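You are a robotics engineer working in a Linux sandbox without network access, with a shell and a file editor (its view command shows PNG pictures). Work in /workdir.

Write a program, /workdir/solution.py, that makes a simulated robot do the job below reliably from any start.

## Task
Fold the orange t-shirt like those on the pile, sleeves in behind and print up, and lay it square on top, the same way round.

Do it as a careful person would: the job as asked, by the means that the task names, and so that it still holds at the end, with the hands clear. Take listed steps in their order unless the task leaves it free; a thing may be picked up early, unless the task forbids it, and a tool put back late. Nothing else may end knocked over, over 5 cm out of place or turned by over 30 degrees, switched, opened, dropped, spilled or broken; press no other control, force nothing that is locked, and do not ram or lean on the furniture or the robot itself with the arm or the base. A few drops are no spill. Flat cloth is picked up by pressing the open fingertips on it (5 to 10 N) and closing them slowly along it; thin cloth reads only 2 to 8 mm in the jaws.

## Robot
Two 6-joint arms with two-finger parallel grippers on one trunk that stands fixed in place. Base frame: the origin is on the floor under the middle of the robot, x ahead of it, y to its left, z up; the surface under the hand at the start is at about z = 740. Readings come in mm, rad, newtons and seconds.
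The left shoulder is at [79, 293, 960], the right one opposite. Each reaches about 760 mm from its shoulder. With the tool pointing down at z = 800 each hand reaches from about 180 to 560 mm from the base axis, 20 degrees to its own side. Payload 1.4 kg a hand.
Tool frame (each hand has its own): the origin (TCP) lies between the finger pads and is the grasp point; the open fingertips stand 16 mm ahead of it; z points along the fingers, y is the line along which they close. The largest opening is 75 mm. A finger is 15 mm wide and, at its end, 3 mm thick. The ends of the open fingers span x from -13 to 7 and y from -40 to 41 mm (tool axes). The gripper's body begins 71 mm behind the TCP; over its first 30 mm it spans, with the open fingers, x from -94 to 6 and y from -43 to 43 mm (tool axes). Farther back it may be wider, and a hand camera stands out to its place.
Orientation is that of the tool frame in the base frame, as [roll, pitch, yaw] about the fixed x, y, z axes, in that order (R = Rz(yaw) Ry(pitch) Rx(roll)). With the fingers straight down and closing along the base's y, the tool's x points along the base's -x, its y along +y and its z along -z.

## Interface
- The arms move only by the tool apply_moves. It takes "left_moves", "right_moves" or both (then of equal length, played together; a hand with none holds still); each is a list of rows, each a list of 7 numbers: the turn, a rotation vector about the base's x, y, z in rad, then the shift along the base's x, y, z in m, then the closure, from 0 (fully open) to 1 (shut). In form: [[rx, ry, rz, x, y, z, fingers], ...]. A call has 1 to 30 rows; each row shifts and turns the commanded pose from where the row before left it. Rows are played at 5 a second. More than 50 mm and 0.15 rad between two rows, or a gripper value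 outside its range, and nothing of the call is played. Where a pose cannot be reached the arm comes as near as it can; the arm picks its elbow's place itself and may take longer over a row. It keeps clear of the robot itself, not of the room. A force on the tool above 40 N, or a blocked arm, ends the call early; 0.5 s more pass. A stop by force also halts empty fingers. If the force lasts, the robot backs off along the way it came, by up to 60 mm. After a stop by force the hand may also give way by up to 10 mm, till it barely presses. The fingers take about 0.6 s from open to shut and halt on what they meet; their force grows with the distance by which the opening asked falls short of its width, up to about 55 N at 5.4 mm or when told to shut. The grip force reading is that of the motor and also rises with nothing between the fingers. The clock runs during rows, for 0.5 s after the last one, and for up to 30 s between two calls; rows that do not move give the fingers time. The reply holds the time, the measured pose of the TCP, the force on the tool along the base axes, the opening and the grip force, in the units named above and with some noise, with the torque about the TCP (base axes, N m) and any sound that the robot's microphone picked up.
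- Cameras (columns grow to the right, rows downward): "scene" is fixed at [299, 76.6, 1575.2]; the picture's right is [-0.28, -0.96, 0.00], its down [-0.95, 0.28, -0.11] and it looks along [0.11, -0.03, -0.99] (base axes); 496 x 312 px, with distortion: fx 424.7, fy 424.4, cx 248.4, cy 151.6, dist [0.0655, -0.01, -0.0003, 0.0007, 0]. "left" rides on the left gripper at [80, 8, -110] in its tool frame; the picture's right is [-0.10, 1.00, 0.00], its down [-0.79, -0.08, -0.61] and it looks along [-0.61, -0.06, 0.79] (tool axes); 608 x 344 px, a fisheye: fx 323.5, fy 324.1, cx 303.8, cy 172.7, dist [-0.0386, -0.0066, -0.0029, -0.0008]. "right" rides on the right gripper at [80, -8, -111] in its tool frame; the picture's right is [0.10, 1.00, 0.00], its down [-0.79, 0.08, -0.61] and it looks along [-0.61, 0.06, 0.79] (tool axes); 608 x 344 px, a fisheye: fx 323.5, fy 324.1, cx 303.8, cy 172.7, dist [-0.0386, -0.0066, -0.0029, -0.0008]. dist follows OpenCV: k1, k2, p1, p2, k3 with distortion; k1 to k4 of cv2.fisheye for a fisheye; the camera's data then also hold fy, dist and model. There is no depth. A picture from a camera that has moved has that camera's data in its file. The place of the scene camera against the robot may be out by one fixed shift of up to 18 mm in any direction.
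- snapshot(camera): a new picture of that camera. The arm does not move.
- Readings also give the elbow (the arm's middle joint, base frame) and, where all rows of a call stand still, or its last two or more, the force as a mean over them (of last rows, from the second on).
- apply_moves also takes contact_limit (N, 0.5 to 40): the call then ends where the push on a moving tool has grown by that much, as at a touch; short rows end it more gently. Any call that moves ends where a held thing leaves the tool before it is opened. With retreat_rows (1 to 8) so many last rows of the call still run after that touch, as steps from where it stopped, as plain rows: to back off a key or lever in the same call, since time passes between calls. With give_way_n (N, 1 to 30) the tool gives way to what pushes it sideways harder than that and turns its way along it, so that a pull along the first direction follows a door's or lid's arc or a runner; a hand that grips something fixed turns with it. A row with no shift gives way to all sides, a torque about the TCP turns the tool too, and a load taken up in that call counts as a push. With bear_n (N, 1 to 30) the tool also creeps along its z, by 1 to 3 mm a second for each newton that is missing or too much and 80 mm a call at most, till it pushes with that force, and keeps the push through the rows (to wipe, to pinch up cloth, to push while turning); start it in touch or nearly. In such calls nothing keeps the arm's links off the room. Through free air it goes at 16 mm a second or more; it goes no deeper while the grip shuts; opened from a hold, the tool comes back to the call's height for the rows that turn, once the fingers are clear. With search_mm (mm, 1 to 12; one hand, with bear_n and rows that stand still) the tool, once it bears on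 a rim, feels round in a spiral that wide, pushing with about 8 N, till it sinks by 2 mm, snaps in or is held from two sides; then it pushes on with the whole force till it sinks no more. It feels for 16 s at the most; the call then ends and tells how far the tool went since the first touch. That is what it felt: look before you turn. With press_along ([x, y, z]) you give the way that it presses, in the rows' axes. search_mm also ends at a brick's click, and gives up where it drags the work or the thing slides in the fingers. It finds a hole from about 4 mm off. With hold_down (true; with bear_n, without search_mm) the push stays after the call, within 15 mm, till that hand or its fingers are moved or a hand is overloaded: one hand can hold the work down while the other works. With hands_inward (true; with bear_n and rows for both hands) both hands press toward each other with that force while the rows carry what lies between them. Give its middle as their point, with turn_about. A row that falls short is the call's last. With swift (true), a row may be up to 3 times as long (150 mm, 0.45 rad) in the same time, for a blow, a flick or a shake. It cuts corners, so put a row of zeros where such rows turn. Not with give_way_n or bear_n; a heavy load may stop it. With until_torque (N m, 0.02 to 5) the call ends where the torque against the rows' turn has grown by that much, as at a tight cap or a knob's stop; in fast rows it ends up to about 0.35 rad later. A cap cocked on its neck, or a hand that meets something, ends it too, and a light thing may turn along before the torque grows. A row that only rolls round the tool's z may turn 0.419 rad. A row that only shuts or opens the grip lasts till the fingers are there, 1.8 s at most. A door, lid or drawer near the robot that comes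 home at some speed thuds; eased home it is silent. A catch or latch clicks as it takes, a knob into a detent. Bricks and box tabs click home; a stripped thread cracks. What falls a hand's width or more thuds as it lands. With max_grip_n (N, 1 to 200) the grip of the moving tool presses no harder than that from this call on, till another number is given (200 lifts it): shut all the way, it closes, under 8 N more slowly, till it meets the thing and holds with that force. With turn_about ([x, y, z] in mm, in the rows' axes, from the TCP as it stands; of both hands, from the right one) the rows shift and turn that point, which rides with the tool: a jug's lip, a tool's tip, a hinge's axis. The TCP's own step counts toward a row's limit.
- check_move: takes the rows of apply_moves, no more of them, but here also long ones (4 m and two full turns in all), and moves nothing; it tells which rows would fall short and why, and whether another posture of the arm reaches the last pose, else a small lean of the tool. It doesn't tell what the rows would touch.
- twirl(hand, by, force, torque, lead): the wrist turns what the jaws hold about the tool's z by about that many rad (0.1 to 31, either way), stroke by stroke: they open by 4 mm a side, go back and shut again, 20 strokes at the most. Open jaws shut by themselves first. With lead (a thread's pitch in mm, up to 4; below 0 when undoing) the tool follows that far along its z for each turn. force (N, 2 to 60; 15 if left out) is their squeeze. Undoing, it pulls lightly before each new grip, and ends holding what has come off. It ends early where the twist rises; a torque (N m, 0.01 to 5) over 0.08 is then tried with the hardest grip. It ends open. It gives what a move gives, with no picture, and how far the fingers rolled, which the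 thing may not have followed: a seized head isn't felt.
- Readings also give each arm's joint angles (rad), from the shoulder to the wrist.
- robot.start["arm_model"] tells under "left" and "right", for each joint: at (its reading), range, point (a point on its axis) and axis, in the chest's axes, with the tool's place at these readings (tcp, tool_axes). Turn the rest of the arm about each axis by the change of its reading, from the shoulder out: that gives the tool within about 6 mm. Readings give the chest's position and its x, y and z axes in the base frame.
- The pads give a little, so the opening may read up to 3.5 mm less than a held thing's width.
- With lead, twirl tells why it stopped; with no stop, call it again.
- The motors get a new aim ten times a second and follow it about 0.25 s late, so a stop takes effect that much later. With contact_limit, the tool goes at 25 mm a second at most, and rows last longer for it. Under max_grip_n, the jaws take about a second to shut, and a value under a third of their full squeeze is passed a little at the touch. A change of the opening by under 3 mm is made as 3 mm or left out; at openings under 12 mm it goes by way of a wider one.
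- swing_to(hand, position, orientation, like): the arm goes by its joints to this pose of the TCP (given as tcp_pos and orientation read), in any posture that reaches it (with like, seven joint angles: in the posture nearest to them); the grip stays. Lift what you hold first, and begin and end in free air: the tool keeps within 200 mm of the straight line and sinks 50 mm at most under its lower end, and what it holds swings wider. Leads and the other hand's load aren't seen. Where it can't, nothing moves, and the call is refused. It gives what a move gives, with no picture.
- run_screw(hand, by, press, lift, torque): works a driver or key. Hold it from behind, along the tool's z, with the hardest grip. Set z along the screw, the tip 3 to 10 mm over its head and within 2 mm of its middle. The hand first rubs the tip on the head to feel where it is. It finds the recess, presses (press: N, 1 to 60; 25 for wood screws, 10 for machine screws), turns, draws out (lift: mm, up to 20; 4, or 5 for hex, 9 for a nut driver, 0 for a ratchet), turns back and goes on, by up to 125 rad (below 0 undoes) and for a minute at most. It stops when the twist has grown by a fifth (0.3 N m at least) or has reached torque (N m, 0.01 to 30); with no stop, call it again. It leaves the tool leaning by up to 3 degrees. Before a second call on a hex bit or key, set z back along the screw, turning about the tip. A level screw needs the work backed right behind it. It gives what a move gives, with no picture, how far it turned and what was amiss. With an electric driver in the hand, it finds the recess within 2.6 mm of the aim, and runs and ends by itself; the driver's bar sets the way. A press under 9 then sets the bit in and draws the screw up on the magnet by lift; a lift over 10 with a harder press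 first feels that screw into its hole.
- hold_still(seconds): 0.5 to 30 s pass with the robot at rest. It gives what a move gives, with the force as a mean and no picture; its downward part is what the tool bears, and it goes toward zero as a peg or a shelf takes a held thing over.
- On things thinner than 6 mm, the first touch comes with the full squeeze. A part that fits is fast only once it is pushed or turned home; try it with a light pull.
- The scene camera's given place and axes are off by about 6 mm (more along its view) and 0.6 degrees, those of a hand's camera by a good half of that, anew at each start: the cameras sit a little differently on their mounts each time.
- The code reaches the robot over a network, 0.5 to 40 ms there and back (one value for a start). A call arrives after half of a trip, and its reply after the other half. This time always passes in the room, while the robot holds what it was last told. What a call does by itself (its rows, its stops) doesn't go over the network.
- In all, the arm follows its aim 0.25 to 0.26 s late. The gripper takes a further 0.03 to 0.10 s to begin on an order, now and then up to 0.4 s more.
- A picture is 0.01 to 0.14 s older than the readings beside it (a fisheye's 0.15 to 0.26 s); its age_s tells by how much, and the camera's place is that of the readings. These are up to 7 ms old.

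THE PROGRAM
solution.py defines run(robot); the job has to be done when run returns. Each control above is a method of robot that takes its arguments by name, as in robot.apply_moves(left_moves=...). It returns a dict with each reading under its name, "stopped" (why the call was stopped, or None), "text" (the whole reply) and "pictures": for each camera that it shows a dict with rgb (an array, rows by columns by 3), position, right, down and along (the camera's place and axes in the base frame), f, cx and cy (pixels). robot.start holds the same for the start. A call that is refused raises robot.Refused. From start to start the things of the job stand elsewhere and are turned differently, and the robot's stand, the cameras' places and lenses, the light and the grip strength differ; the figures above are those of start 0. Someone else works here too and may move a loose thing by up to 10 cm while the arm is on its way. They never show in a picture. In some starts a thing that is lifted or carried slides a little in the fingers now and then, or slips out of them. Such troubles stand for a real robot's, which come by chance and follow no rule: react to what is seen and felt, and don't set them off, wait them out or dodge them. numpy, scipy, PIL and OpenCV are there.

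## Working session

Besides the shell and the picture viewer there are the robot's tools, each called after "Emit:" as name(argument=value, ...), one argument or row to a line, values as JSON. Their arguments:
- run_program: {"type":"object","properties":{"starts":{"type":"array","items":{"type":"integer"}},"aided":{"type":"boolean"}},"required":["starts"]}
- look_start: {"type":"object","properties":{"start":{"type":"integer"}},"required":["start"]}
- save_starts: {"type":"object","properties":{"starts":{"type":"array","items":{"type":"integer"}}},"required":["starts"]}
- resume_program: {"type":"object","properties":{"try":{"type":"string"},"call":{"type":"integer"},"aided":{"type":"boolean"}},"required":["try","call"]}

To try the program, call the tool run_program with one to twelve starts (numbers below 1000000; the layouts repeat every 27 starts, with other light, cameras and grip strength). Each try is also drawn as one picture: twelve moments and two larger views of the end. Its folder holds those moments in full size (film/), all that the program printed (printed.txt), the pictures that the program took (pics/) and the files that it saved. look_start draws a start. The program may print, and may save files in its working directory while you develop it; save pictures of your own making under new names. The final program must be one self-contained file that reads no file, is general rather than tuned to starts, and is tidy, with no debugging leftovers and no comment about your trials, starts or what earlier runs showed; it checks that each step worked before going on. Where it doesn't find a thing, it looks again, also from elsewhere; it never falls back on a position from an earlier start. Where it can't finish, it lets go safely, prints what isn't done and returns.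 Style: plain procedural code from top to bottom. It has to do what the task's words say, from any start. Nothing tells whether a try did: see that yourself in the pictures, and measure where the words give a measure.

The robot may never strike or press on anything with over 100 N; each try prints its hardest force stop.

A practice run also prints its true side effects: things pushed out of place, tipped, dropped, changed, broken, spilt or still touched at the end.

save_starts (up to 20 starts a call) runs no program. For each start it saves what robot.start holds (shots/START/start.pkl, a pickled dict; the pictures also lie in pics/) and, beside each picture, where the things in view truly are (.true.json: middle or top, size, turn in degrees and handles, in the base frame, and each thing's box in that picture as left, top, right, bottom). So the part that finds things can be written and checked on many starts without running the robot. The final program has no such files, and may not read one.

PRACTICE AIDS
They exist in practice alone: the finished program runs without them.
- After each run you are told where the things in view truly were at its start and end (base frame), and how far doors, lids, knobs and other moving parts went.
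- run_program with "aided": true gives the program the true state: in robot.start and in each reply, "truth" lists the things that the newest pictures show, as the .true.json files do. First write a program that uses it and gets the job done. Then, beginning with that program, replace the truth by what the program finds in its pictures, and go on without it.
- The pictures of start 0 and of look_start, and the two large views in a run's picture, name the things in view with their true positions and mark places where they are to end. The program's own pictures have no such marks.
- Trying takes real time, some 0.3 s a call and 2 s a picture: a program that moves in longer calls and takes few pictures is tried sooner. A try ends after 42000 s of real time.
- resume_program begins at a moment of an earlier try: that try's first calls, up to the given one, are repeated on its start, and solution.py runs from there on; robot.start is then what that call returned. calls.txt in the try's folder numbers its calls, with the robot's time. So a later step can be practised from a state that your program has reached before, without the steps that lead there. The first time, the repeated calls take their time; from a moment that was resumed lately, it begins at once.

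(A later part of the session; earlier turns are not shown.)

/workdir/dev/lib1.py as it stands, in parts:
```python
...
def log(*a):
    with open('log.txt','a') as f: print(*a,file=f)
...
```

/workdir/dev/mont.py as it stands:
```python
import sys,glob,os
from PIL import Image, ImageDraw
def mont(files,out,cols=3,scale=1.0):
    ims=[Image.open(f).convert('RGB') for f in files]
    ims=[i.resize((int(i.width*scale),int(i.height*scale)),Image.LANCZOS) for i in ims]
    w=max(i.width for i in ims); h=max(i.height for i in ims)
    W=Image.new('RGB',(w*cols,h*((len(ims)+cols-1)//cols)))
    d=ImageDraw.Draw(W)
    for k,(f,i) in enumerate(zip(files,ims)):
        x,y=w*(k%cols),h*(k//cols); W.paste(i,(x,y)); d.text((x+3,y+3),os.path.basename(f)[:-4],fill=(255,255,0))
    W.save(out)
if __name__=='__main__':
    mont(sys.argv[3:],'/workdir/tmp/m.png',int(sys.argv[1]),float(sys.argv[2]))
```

```bash
cd /workdir/runs; cat 006_start8/log.txt | cut -c1-260
```

```text
8 {'w': 45, 'd': 35, 'fix': 1, 'mode': 'x', 'tilt': 50}
[220.   80.5 741. ] -8.94176159031166 [235.  19. 741.]
   !! left joints allow a turn about the tool's z of: [2.967, -1.047]
   !! right joints allow a turn about the tool's z of: [1.745, -2.443]
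over: call 1 t=2.1 real=3 | l p=[230.1 -74.8 833.7] e=[2.5 1.8 2.7] re=0.8 Fz=-0.5 op=44.9 | r p=[ 502.6 -198.4  833.4] e=[0.8 1.8 2.4] re=0.5 Fz=-1.4 op=44.9
   !! left joints allow a turn about the tool's z of: [1.571, -1.047]
   !! right joints allow a turn about the tool's z of: [1.745, -2.443]
   !! left joints allow a turn about the tool's z of: [1.571, -1.047]
   !! right joints allow a turn about the tool's z of: [1.745, -2.443]
hover: call 3 t=3.8 real=7 | l p=[226.5 -77.4 750.3] e=[-1.2 -0.8 -0.7] re=0.6 Fz=2.1 op=44.9 | r p=[ 500.9 -200.   750.8] e=[-0.9  0.2 -0.2] re=0.1 Fz=1.4 op=44.9
   !! left joints allow a turn about the tool's z of: [1.571, -1.047]
   !! right joints allow a turn about the tool's z of: [1.745, -2.443]
bear: call 4 t=5.5 real=29 | l p=[226.2 -78.3 745.5] e=[-0.3 -1.  -4.8] re=0.2 Fz=4.5 op=44.9 | r p=[ 500.4 -200.6  740.9] e=[-0.5 -0.5 -9.9] re=0.3 Fz=4.9 op=44.9
   !! left joints allow a turn about the tool's z of: [1.745, -0.175]
   !! right joints allow a turn about the tool's z of: [1.571, -2.443]
shut: call 7 t=7.7 real=78 | l p=[226.2 -72.1 743.5] e=[ -3.3 -14.7  -2. ] re=3.0 Fz=7.4 op=3.9 | r p=[ 504.6 -187.   740.8] e=[ 0.9 -7.3 -0.1] re=0.2 Fz=6.5 op=3.9
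   !! left joints allow a turn about the tool's z of: [1.745, -1.222]
   !! right joints allow a turn about the tool's z of: [1.571, -2.443]
lift: call 10 t=8.6 real=96 | l p=[224.6 -66.2 744.7] e=[ -1.6   6.  -12.8] re=1.0 Fz=0.7 op=3.9 | r p=[ 503.7 -185.8  741.9] e=[ -0.9   1.2 -12.9] re=0.2 Fz=2.9 op=3.9
   !! left hand out of reach, approached as far as the arm can: row 4 (row 4: the arm would meet the other arm; short by 10.0 mm and 0.017 rad)
   !! right hand out of reach, approached as far as the arm can: row 4 (row 4: the arm can't take that pose from this posture; short by 15.0 mm and 0.035 rad)
   !! left joints allow a turn about the tool's z of: [0.0, -1.047]
   !! right joints allow a turn about the tool's z of: [0.175, 0.0]
pull: call 11 t=9.9 real=121 | l p=[259.9 -97.2 749.7] e=[-7.1 17.3 -3.3] re=2.8 Fz=0.5 op=3.9 | r p=[ 543.  -185.2  747.9] e=[-14.    8.8  -5.1] re=2.7 Fz=0.5 op=3.9
   !! left joints allow a turn about the tool's z of: [2.967, -1.047]
   !! right joints allow a turn about the tool's z of: [0.0, -2.443]
top: call 13 t=12.2 real=165 | l p=[267.  -74.2 771.6] e=[  0.    4.8 -11. ] re=3.0 Fz=-1.2 op=3.9 | r p=[552.5 -86.9 824.3] e=[ -4.5  -7.9 -17.9] re=2.5 Fz=1.4 op=3.9
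   !! right hand out of reach, approached as far as the arm can: row 1 (row 1: the arm would meet the other arm; short by 14.0 mm and 0.035 rad)
   !! left joints allow a turn about the tool's z of: [2.967, -1.222]
   !! right joints allow a turn about the tool's z of: [1.571, -2.443]
down: call 17 t=13.0 real=181 | l p=[266.9 -72.5 777.5] e=[ -0.1 -29.   18.5] re=23.3 Fz=0.3 op=3.9 | r p=[551.6 -76.9 827. ] e=[  -5.4 -112.9   68. ] re=13.7 Fz=-0.8 op=3.9
   !! left joints allow a turn about the tool's z of: [2.967, -1.222]
   !! right joints allow a turn about the tool's z of: [0.0, -2.443]
open: call 20 t=14.1 real=197 | l p=[268.  -65.  778.6] e=[ 1.1 -0.5  1.1] re=0.3 Fz=-2.1 op=34.3 | r p=[554.1 -68.9 833.1] e=[ 2.5 -0.   6.1] re=1.1 Fz=0.3 op=35.1
   !! left joints allow a turn about the tool's z of: [2.967, -1.222]
   !! right joints allow a turn about the tool's z of: [0.0, -0.175]
off: call 21 t=15.2 real=198 | l p=[269.9 -46.6 823.8] e=[ 2.  -1.5  0.2] re=0.7 Fz=-1.1 op=34.3 | r p=[556.  -48.2 887.5] e=[1.9 0.7 9.3] re=0.9 Fz=-1.7 op=35.1
   !! left joints allow a turn about the tool's z of: [1.92, -2.443]
   !! right joints allow a turn about the tool's z of: [2.269, -1.92]
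   !! the left forearm leant on something, up to 4 N
{'name': 'orange t-shirt', 'centre': [465.0, 33.0, 743.0], 'corners': [[247.0, 207.0, 742.0], [229.0, -118.0, 742.0], [630.0, -120.0, 745.0], [600.0, 266.0, 742.0]], 'top_z': 765.0, 'own_corners': [[229.0, -118.0, 742.0], [247.0, 207.0, 742.0], [600.0, 266.0, 
[233.9  41.  741. ] -4.507873507933264
   !! left joints allow a turn about the tool's z of: [2.094, -2.094]
   !! right joints allow a turn about the tool's z of: [0.873, -0.873]
over: call 27 t=22.2 real=211 | l p=[571.7 251.3 831.9] e=[-1.6  2.8  0.9] re=0.5 Fz=-3.0 op=44.9 | r p=[281.7 188.7 839.2] e=[ 3.8 -3.3  8.2] re=0.6 Fz=0.7 op=44.9
   !! right hand out of reach, approached as far as the arm can: row 2 (row 2: the arm can't take that pose from this posture; short by 15.0 mm and 0.052 rad)
   !! left joints allow a turn about the tool's z of: [2.094, -2.094]
   !! right joints allow a turn about the tool's z of: [0.0, 0.0]
   !! right hand out of reach, approached as far as the arm can: row 1 (row 1: the arm can't take that pose from this posture; short by 38.0 mm and 0.122 rad)
   !! left joints allow a turn about the tool's z of: [0.0, -2.094]
   !! right joints allow a turn about the tool's z of: [0.873, 0.0]
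hover: call 29 t=23.9 real=215 | l p=[571.4 249.2 747.7] e=[-1.9  0.7 -3.3] re=0.7 Fz=1.8 op=44.9 | r p=[277.8 187.1 788.3] e=[-0.1 -4.9 37.3] re=8.0 Fz=-1.9 op=44.9
   !! left joints allow a turn about the tool's z of: [2.094, -2.094]
   !! right joints allow a turn about the tool's z of: [0.873, 0.0]
bear: call 30 t=25.6 real=238 | l p=[574.8 248.9 746.3] e=[ 3.4 -0.2 -1.4] re=0.4 Fz=5.4 op=44.9 | r p=[279.5 190.9 782.7] e=[ 1.7  3.8 -5.6] re=1.2 Fz=1.6 op=44.9
   !! left joints allow a turn about the tool's z of: [2.094, -1.92]
   !! right joints allow a turn about the tool's z of: [0.873, -0.349]
shut: call 33 t=27.4 real=264 | l p=[576.3 236.1 745.9] e=[ 3.2  8.2 -0.4] re=1.4 Fz=6.8 op=3.1 | r p=[270.3 168.4 764.7] e=[ -7.5  -1.4 -18. ] re=1.8 Fz=-1.3 op=0.0
   !! left joints allow a turn about the tool's z of: [0.524, -1.92]
   !! right joints allow a turn about the tool's z of: [0.873, -0.175]
lift: call 36 t=28.1 real=277 | l p=[576.3 236.1 747.2] e=[  0.    0.  -12.7] re=0.0 Fz=3.2 op=3.1 | r p=[269.3 166.  773.5] e=[-1.1 -2.4 -5.2] re=0.5 Fz=-2.1 op=0.0
   !! left joints allow a turn about the tool's z of: [2.443, -1.745]
   !! right joints allow a turn about the tool's z of: [1.047, -3.142]
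top: call 37 t=30.5 real=305 | l p=[551.6 107.8 817.2] e=[-11.   -5.6 -25. ] re=3.5 Fz=-1.6 op=3.1 | r p=[277.5 139.1 788.8] e=[4.  2.9 6.2] re=0.6 Fz=-1.1 op=0.0
   !! left joints allow a turn about the tool's z of: [2.094, -1.571]
   !! right joints allow a turn about the tool's z of: [1.047, -3.142]
down: call 41 t=32.7 real=333 | l p=[560.7  -2.4 779. ] e=[ 7.1 -1.2 20. ] re=2.8 Fz=1.2 op=3.1 | r p=[275.7 105.1 771.7] e=[ 5.   4.3 12.7] re=2.1 Fz=2.6 op=0.0
   !! left joints allow a turn about the tool's z of: [2.094, -1.571]
   !! right joints allow a turn about the tool's z of: [1.047, -3.142]
open: call 44 t=34.1 real=353 | l p=[561.9 -12.8 777.9] e=[ 1.9 -2.4 -1.1] re=0.3 Fz=-1.0 op=35.1 | r p=[272.8  96.4 767.9] e=[-2.3 -0.7 -3.8] re=0.6 Fz=2.4 op=35.5
   !! left joints allow a turn about the tool's z of: [0.349, -1.571]
   !! right joints allow a turn about the tool's z of: [1.047, -3.142]
off: call 45 t=35.2 real=364 | l p=[562.9 -34.8 829.6] e=[ 2.5 -2.1  6.7] re=1.0 Fz=-0.9 op=35.1 | r p=[271.6  76.1 807.5] e=[ 0.4 -0.3 -5.4] re=0.4 Fz=-3.5 op=35.5
   !! left joints allow a turn about the tool's z of: [1.92, -2.269]
   !! right joints allow a turn about the tool's z of: [2.443, -1.92]
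{'name': 'orange t-shirt', 'centre': [468.0, 8.0, 746.0], 'corners': [[245.0, 109.0, 755.0], [235.0, -117.0, 744.0], [634.0, -109.0, 744.0], [668.0, 112.0, 744.0]], 'top_z': 780.0, 'own_corners': [[235.0, -117.0, 744.0], [256.0, 81.0, 745.0], [569.0, 2.0, 780.
   !! right joints allow a turn about the tool's z of: [1.047, -2.967]
```

```bash
cd /workdir/runs; cat > /workdir/dev/lg.sh <<'EOF'
grep -av "joints allow" $1/log.txt | cut -c1-${2:-200}
EOF
chmod +x /workdir/dev/lg.sh; for s in 2 5 7 12 10; do echo == $s; /workdir/dev/lg.sh 006_start$s 170| grep -a "!!\|^shut" | sed -e 's/out of reach, approached as far as the arm can//' ; done; cd 006_start2/pics;  python3 /workdir/dev/mont.py 4 0.75 $(ls *png | grep -v ^000 | head -28)
```

```text
== 2
   !! left hand : row 2 (row 2: joint 4 at its end (1 is at the shoulder); short by 15.0 mm and 0.035 rad)
   !! left hand : row 1 (row 1: the arm can't take that pose from this posture; short by 19.0 mm and 0.052 rad)
shut: call 7 t=10.7 real=125 | l p=[ 340.7 -123.6  743.7] e=[ 2.7 -5.5 -5. ] re=1.6 Fz=7.4 op=3.2 | r p=[ 665.6 -133.9  746. ] e=[13.3  5.  -1.6] re=3.2 Fz=7.3 op=2.4
   !! right hand : row 2 (row 2: the arm can't take that pose from this posture; short by 23.0 mm and 0.07 rad)
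   !! right hand : row 1 (row 1: the arm can't take that pose from this posture; short by 29.0 mm and 0.052 rad)
shut: call 33 t=39.9 real=423 | l p=[580.3 218.5 743.8] e=[ 3.2 -5.3 -0.8] re=1.6 Fz=9.6 op=3.0 | r p=[277.9 164.1 746.4] e=[-0.2  4.9 -9.2] re=1.4 Fz=8.7 op=1.6
== 5
shut: call 7 t=7.8 real=66 | l p=[622.4 183.5 744.1] e=[ 5.1  6.2 -1.4] re=1.3 Fz=6.1 op=2.1 | r p=[322.4  95.8 744.2] e=[ 0.1  9.5 -1. ] re=1.5 Fz=7.7 op=1.3
   !! left hand : row 1 (row 1: the arm would meet the other arm; short by 14.0 mm and 0.035 rad)
   !! left hand : row 2 (row 2: the arm can't take that pose from this posture; short by 21.0 mm and 0.105 rad)
   !! left hand : row 1 (row 1: the arm can't take that pose from this posture; short by 28.0 mm and 0.105 rad)
shut: call 33 t=28.3 real=235 | l p=[ 312.1 -172.6  759.7] e=[ -3.8  -0.  -20.8] re=0.8 Fz=-0.7 op=0.0 | r p=[ 624.  -209.8  744.4] e=[  3.7  -2.2 -11.5] re=1.1 Fz=3.7 op
== 7
   !! left hand : row 2 (row 2: joint 4 at its end (1 is at the shoulder); short by 10.0 mm and 0.035 rad)
   !! left hand : row 1 (row 1: joint 4 at its end (1 is at the shoulder); short by 11.0 mm and 0.017 rad)
shut: call 7 t=7.6 real=61 | l p=[ 303.7 -111.9  743.9] e=[ -1.5 -11.8  -1.2] re=1.9 Fz=4.3 op=3.0 | r p=[ 600.1 -222.9  743.8] e=[ 3.8 -6.7 -0.6] re=1.1 Fz=4.6 op=2.2
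   !! left hand : row 2 (row 2: joint 4 at its end (1 is at the shoulder); short by 4.0 mm and 0.0 rad)
   !! right hand : row 8 (row 8: the arm would meet the other arm; short by 14.0 mm and 0.017 rad)
   !! left hand : row 1 (row 1: the arm would meet the other arm; short by 12.0 mm and 0.0 rad)
   !! left hand : row 1 (row 1: the arm would meet the other arm; short by 40.0 mm and 0.0 rad)
   !! right hand : row 1 (row 1: the arm would meet the other arm; short by 9.0 mm and 0.017 rad)
   !! left hand : row 1 (row 1: the arm would meet the other arm; short by 25.0 mm and 0.035 rad)
   !! right hand : row 1 (row 1: the arm would meet the other arm; short by 20.0 mm and 0.052 rad)
   !! stops so far: 1
   !! stopped in row 1 (left hand): the arm was blocked (arm near the other arm); the commanded pose is now the measured one
   !! left hand : row 1 (row 1: the arm would meet the other arm; short by 26.0 mm and 0.035 rad)
   !! right hand : row 1 (row 1: the arm would meet the other arm; short by 20.0 mm and 0.052 rad)
   !! stops so far: 2
   !! stopped in row 2 (left hand): the arm was blocked (arm near the other arm); the commanded pose is now the measured one
   !! stops so far: 2
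   !! stops so far: 2
shut: call 33 t=23.1 real=214 | l p=[296.6 -71.3 764.2] e=[-1.5  2.9 -7. ] re=0.3 Fz=0.1 op=0.0 | r p=[541.  -19.2 801.1] e=[ -1.9  -3.4 -17.2] re=1.4 Fz=-1.2 op=0.0
   !! stops so far: 2
   !! left hand : row 1 (row 1: the arm would meet the other arm; short by 24.0 mm and 0.035 rad)
   !! right hand : row 1 (row 1: the arm would meet the other arm; short by 11.0 mm and 0.017 rad)
   !! stops so far: 2
   !! left hand : row 1 (row 1: the arm would meet the other arm; short by 20.0 mm and 0.052 rad)
   !! right hand : row 1 (row 1: the arm would meet the other arm; short by 13.0 mm and 0.035 rad)
   !! stops so far: 3
   !! stopped in row 1 (left hand): the arm was blocked (forearm on the other arm); the commanded pose is now the measured one
   !! stops so far: 3
   !! left hand : row 2 (row 2: the arm would meet the other arm; short by 9.0 mm and 0.0 rad)
   !! stops so far: 3
   !! left hand : row 1 (row 1: the arm would meet the other arm; short by 24.0 mm and 0.0 rad)
   !! stops so far: 3
   !! right hand : row 4 (row 4: the arm would meet the other arm; short by 22.0 mm and 0.035 rad)
   !! stops so far: 3
== 12
shut: call 7 t=13.1 real=179 | l p=[271.2 -70.1 746. ] e=[ 0.8 -0.6 -0.4] re=0.5 Fz=9.0 op=2.0 | r p=[ 545.9 -195.6  740.3] e=[-0.9  1.2 -2.2] re=0.4 Fz=8.7 op=2.9
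   !! left hand : row 3 (row 3: the arm would meet the other arm; short by 7.0 mm and 0.017 rad)
   !! right hand : row 9 (row 9: the arm would meet the other arm; short by 14.0 mm and 0.0 rad)
   !! left hand : row 1 (row 1: the arm would meet the other arm; short by 4.0 mm and 0.0 rad)
   !! left hand : row 1 (row 1: the arm would meet the other arm; short by 38.0 mm and 0.0 rad)
   !! left hand : row 1 (row 1: the arm would meet the other arm; short by 28.0 mm and 0.035 rad)
   !! left hand : row 1 (row 1: the arm would meet the other arm; short by 37.0 mm and 0.052 rad)
   !! right hand : row 1 (row 1: the arm would meet the other arm; short by 13.0 mm and 0.035 rad)
   !! left hand : row 1 (row 1: the arm would meet the other arm; short by 27.0 mm and 0.035 rad)
   !! right hand : row 1 (row 1: the arm would meet the other arm; short by 19.0 mm and 0.035 rad)
   !! stops so far: 1
   !! stopped in row 1 (left hand): the arm was blocked (arm near the other arm); the commanded pose is now the measured one
   !! stops so far: 1
   !! the left forearm leant on something, up to 12 N
   !! stops so far: 1
shut: call 33 t=35.1 real=420 | l p=[274.4 -15.8 750.8] e=[ -0.8  -4.4 -12.7] re=1.3 Fz=10.7 op=1.7 | r p=[538.7  83.8 779.6] e=[ 12.1  13.1 -30. ] re=4.3 Fz=7.1 op=0.0
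   !! the left forearm leant on something, up to 11 N
   !! stops so far: 1
   !! the left forearm leant on something, up to 45 N
   !! stops so far: 2
   !! stopped in row 6 (left hand): the arm was blocked (forearm on the other arm); the commanded pose is now the measured one
   !! left hand : row 1 (row 1: the arm would meet the other arm; short by 20.0 mm and 0.017 rad)
   !! right hand : row 1 (row 1: the arm would meet the other arm; short by 14.0 mm and 0.035 rad)
   !! the left forearm leant on something, up to 11 N
   !! stops so far: 3
   !! stopped in row 1 (left hand): the arm was blocked (arm near the other arm); the commanded pose is now the measured one
   !! stops so far: 3
   !! stops so far: 4
   !! stopped in row 1 (left hand): the arm was blocked (forearm on the other arm); the commanded pose is now the measured one
   !! left hand : row 1 (row 1: the arm would meet the other arm; short by 25.0 mm and 0.0 rad)
   !! stops so far: 4
   !! right hand : row 2 (row 2: the arm would meet the other arm; short by 14.0 mm and 0.052 rad)
   !! stops so far: 4
== 10
   !! left hand : row 2 (row 2: the arm can't take that pose from this posture; short by 15.0 mm and 0.105 rad)
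   !! left hand : row 1 (row 1: the arm can't take that pose from this posture; short by 19.0 mm and 0.105 rad)
shut: call 7 t=12.7 real=90 | l p=[ 370.5 -209.3  747.7] e=[  7.3 -13.5 -36.3] re=3.6 Fz=6.5 op=0.0 | r p=[ 688.6 -189.7  758. ] e=[ 17.3   4.2 -14.1] re=4.3 Fz=8.1 op=0.
   !! left hand : row 4 (row 4: the arm can't take that pose from this posture; short by 11.0 mm and 0.07 rad)
shut: call 33 t=41.6 real=342 | l p=[575.7 207.4 743. ] e=[ 2.7 -4.5 -0.4] re=1.3 Fz=8.7 op=2.3 | r p=[269.5 150.9 743.1] e=[-1.7  7.2 -2.5] re=2.2 Fz=8.8 op=0.0
```

View /workdir/tmp/m.png

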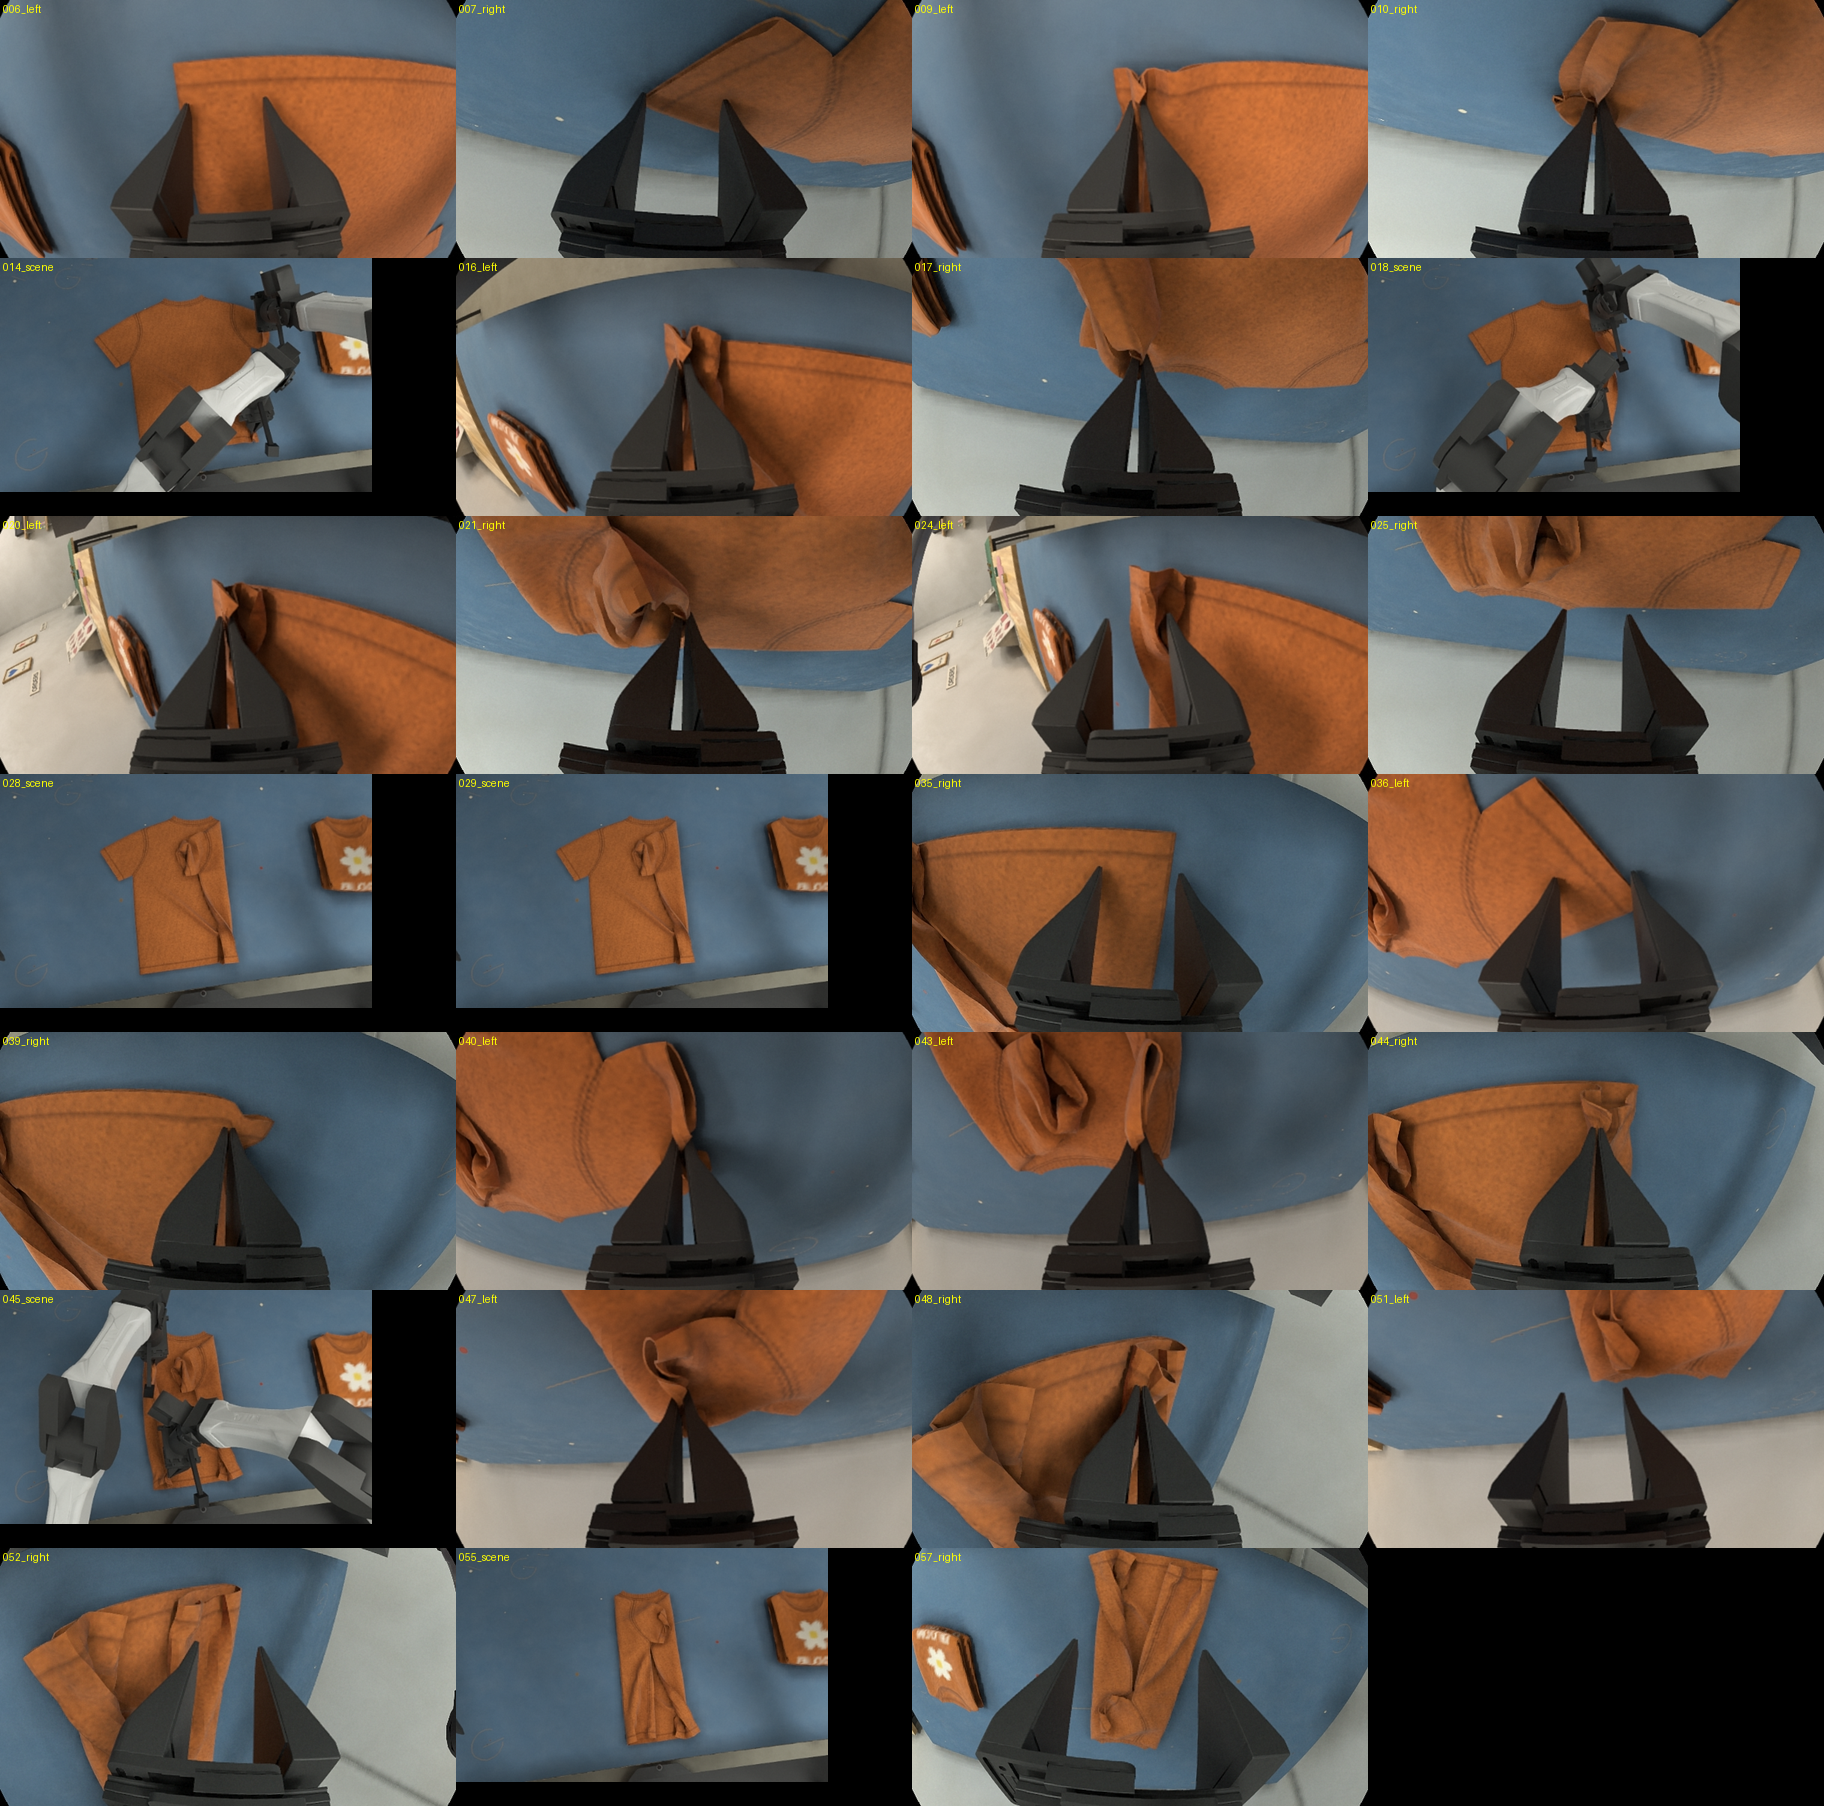

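```bash
cd /workdir/runs; L=""; for s in 8 5 7 12 10; do cd 006_start$s/pics; F=($(ls *png | grep -v ^000)); for i in 0 2 3 8 10; do cp ${F[$i]} /workdir/tmp/s${s}_${F[$i]}; L="$L /workdir/tmp/s${s}_${F[$i]}"; done; cd ../..; done; python3 /workdir/dev/mont.py 5 0.62 $L
```

```text
(no output)
```

View /workdir/tmp/m.png

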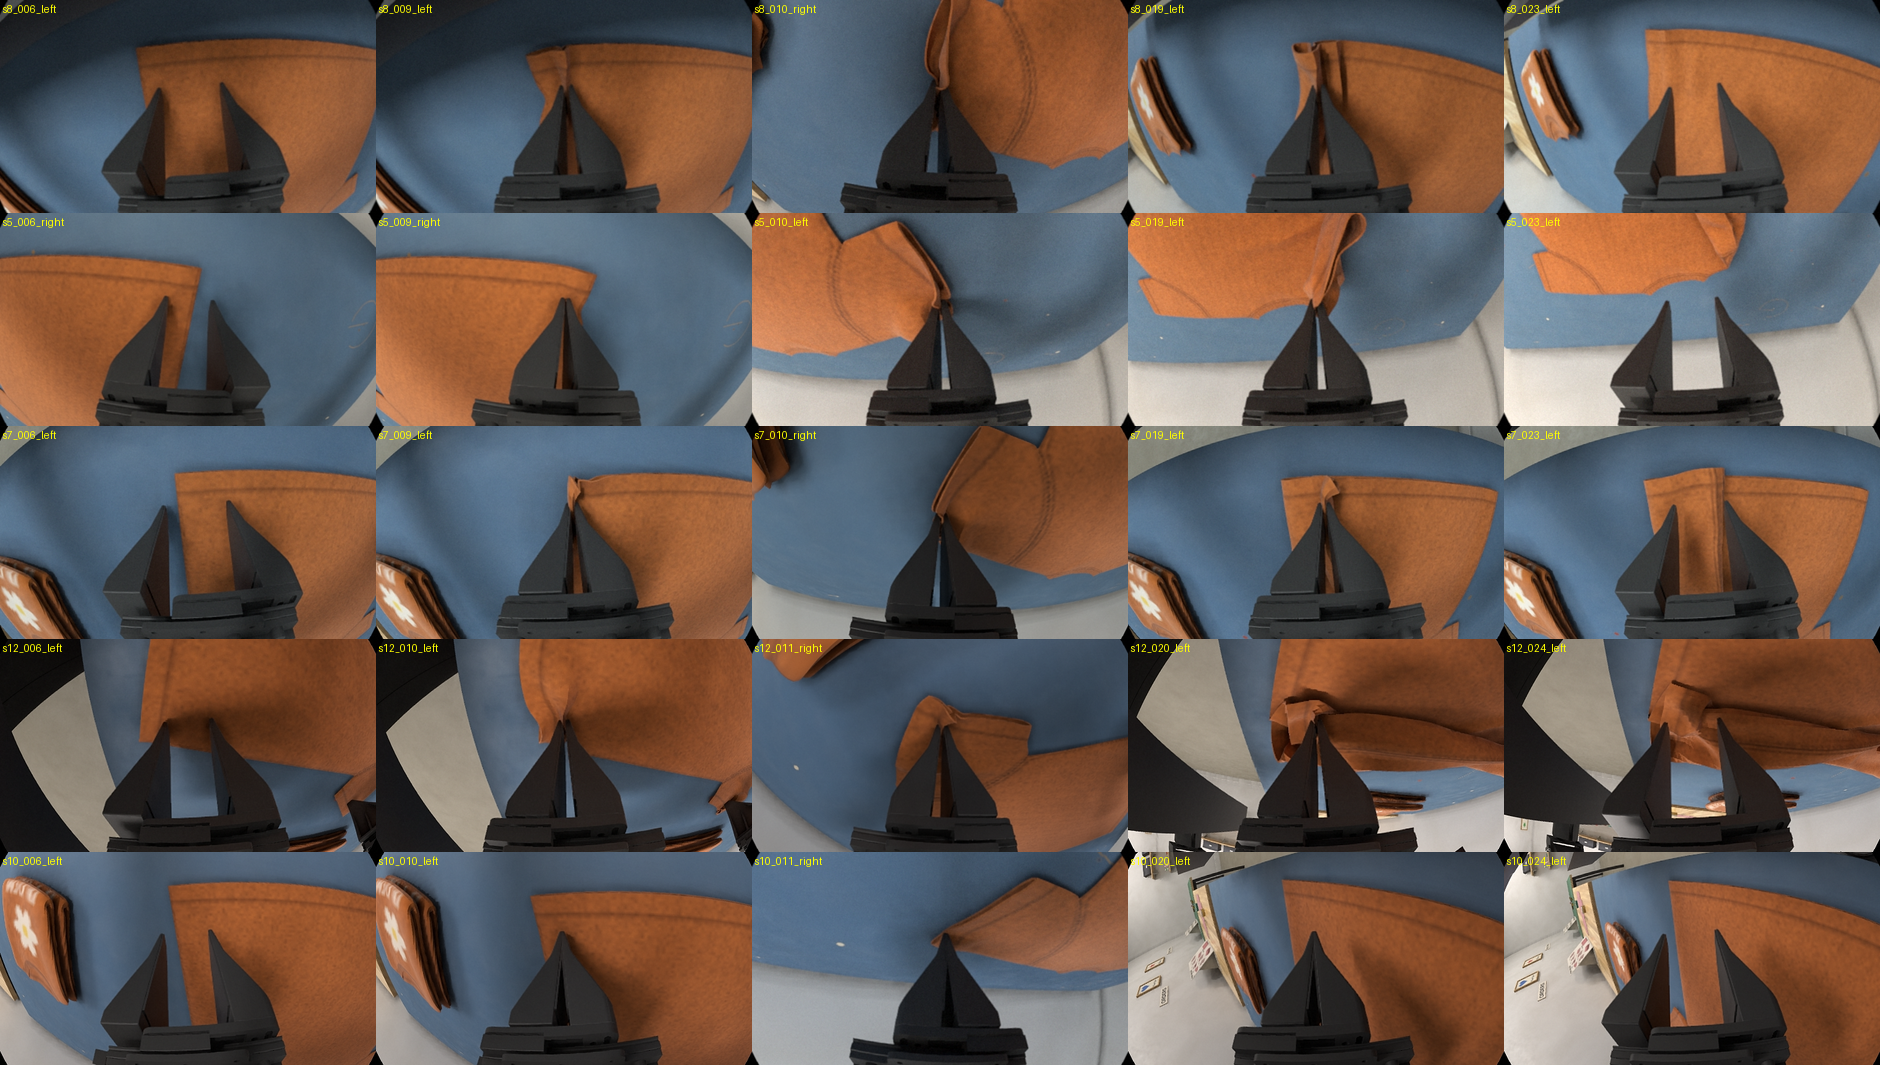

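```bash
cd /workdir/runs; ls 006_start7/pics/*png 006_start8/pics/*png 006_start10/pics/*png | sed 's/.*pics.//' | tr '\n' ' '; python3 /workdir/dev/mont.py 3 1 006_start7/pics/020_right.png 006_start7/pics/024_right.png 006_start7/pics/027_scene.png 006_start8/pics/04[0-9]_left.png 006_start8/pics/05[0-9]_*.png 006_start10/pics/05[5-9]_*.png
```

```text
000_left.png 000_right.png 000_scene.png 006_left.png 007_right.png 010_left.png 011_right.png 014_scene.png 016_left.png 017_right.png 018_scene.png 020_left.png 021_right.png 024_left.png 025_right.png 028_scene.png 029_scene.png 035_right.png 036_left.png 039_right.png 040_left.png 043_left.png 044_right.png 045_scene.png 047_left.png 048_right.png 051_left.png 052_right.png 055_scene.png 057_right.png 000_left.png 000_right.png 000_scene.png 006_left.png 007_right.png 009_left.png 010_right.png 013_scene.png 015_left.png 016_right.png 017_scene.png 019_left.png 020_right.png 023_left.png 024_right.png 026_scene.png 027_scene.png 032_right.png 033_left.png 036_right.png 037_left.png 040_left.png 041_right.png 042_scene.png 044_left.png 045_right.png 048_left.png 049_right.png 051_scene.png 053_right.png 000_left.png 000_right.png 000_scene.png 006_left.png 007_right.png 009_left.png 010_right.png 013_scene.png 015_left.png 016_right.png 017_scene.png 019_left.png 020_right.png 023_left.png 024_right.png 027_scene.png 028_scene.png 034_right.png 035_left.png 037_right.png 038_left.png 042_left.png 043_right.png 044_scene.png 046_left.png 047_right.png 050_left.png 051_right.png 054_scene.png 056_right.png 
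```

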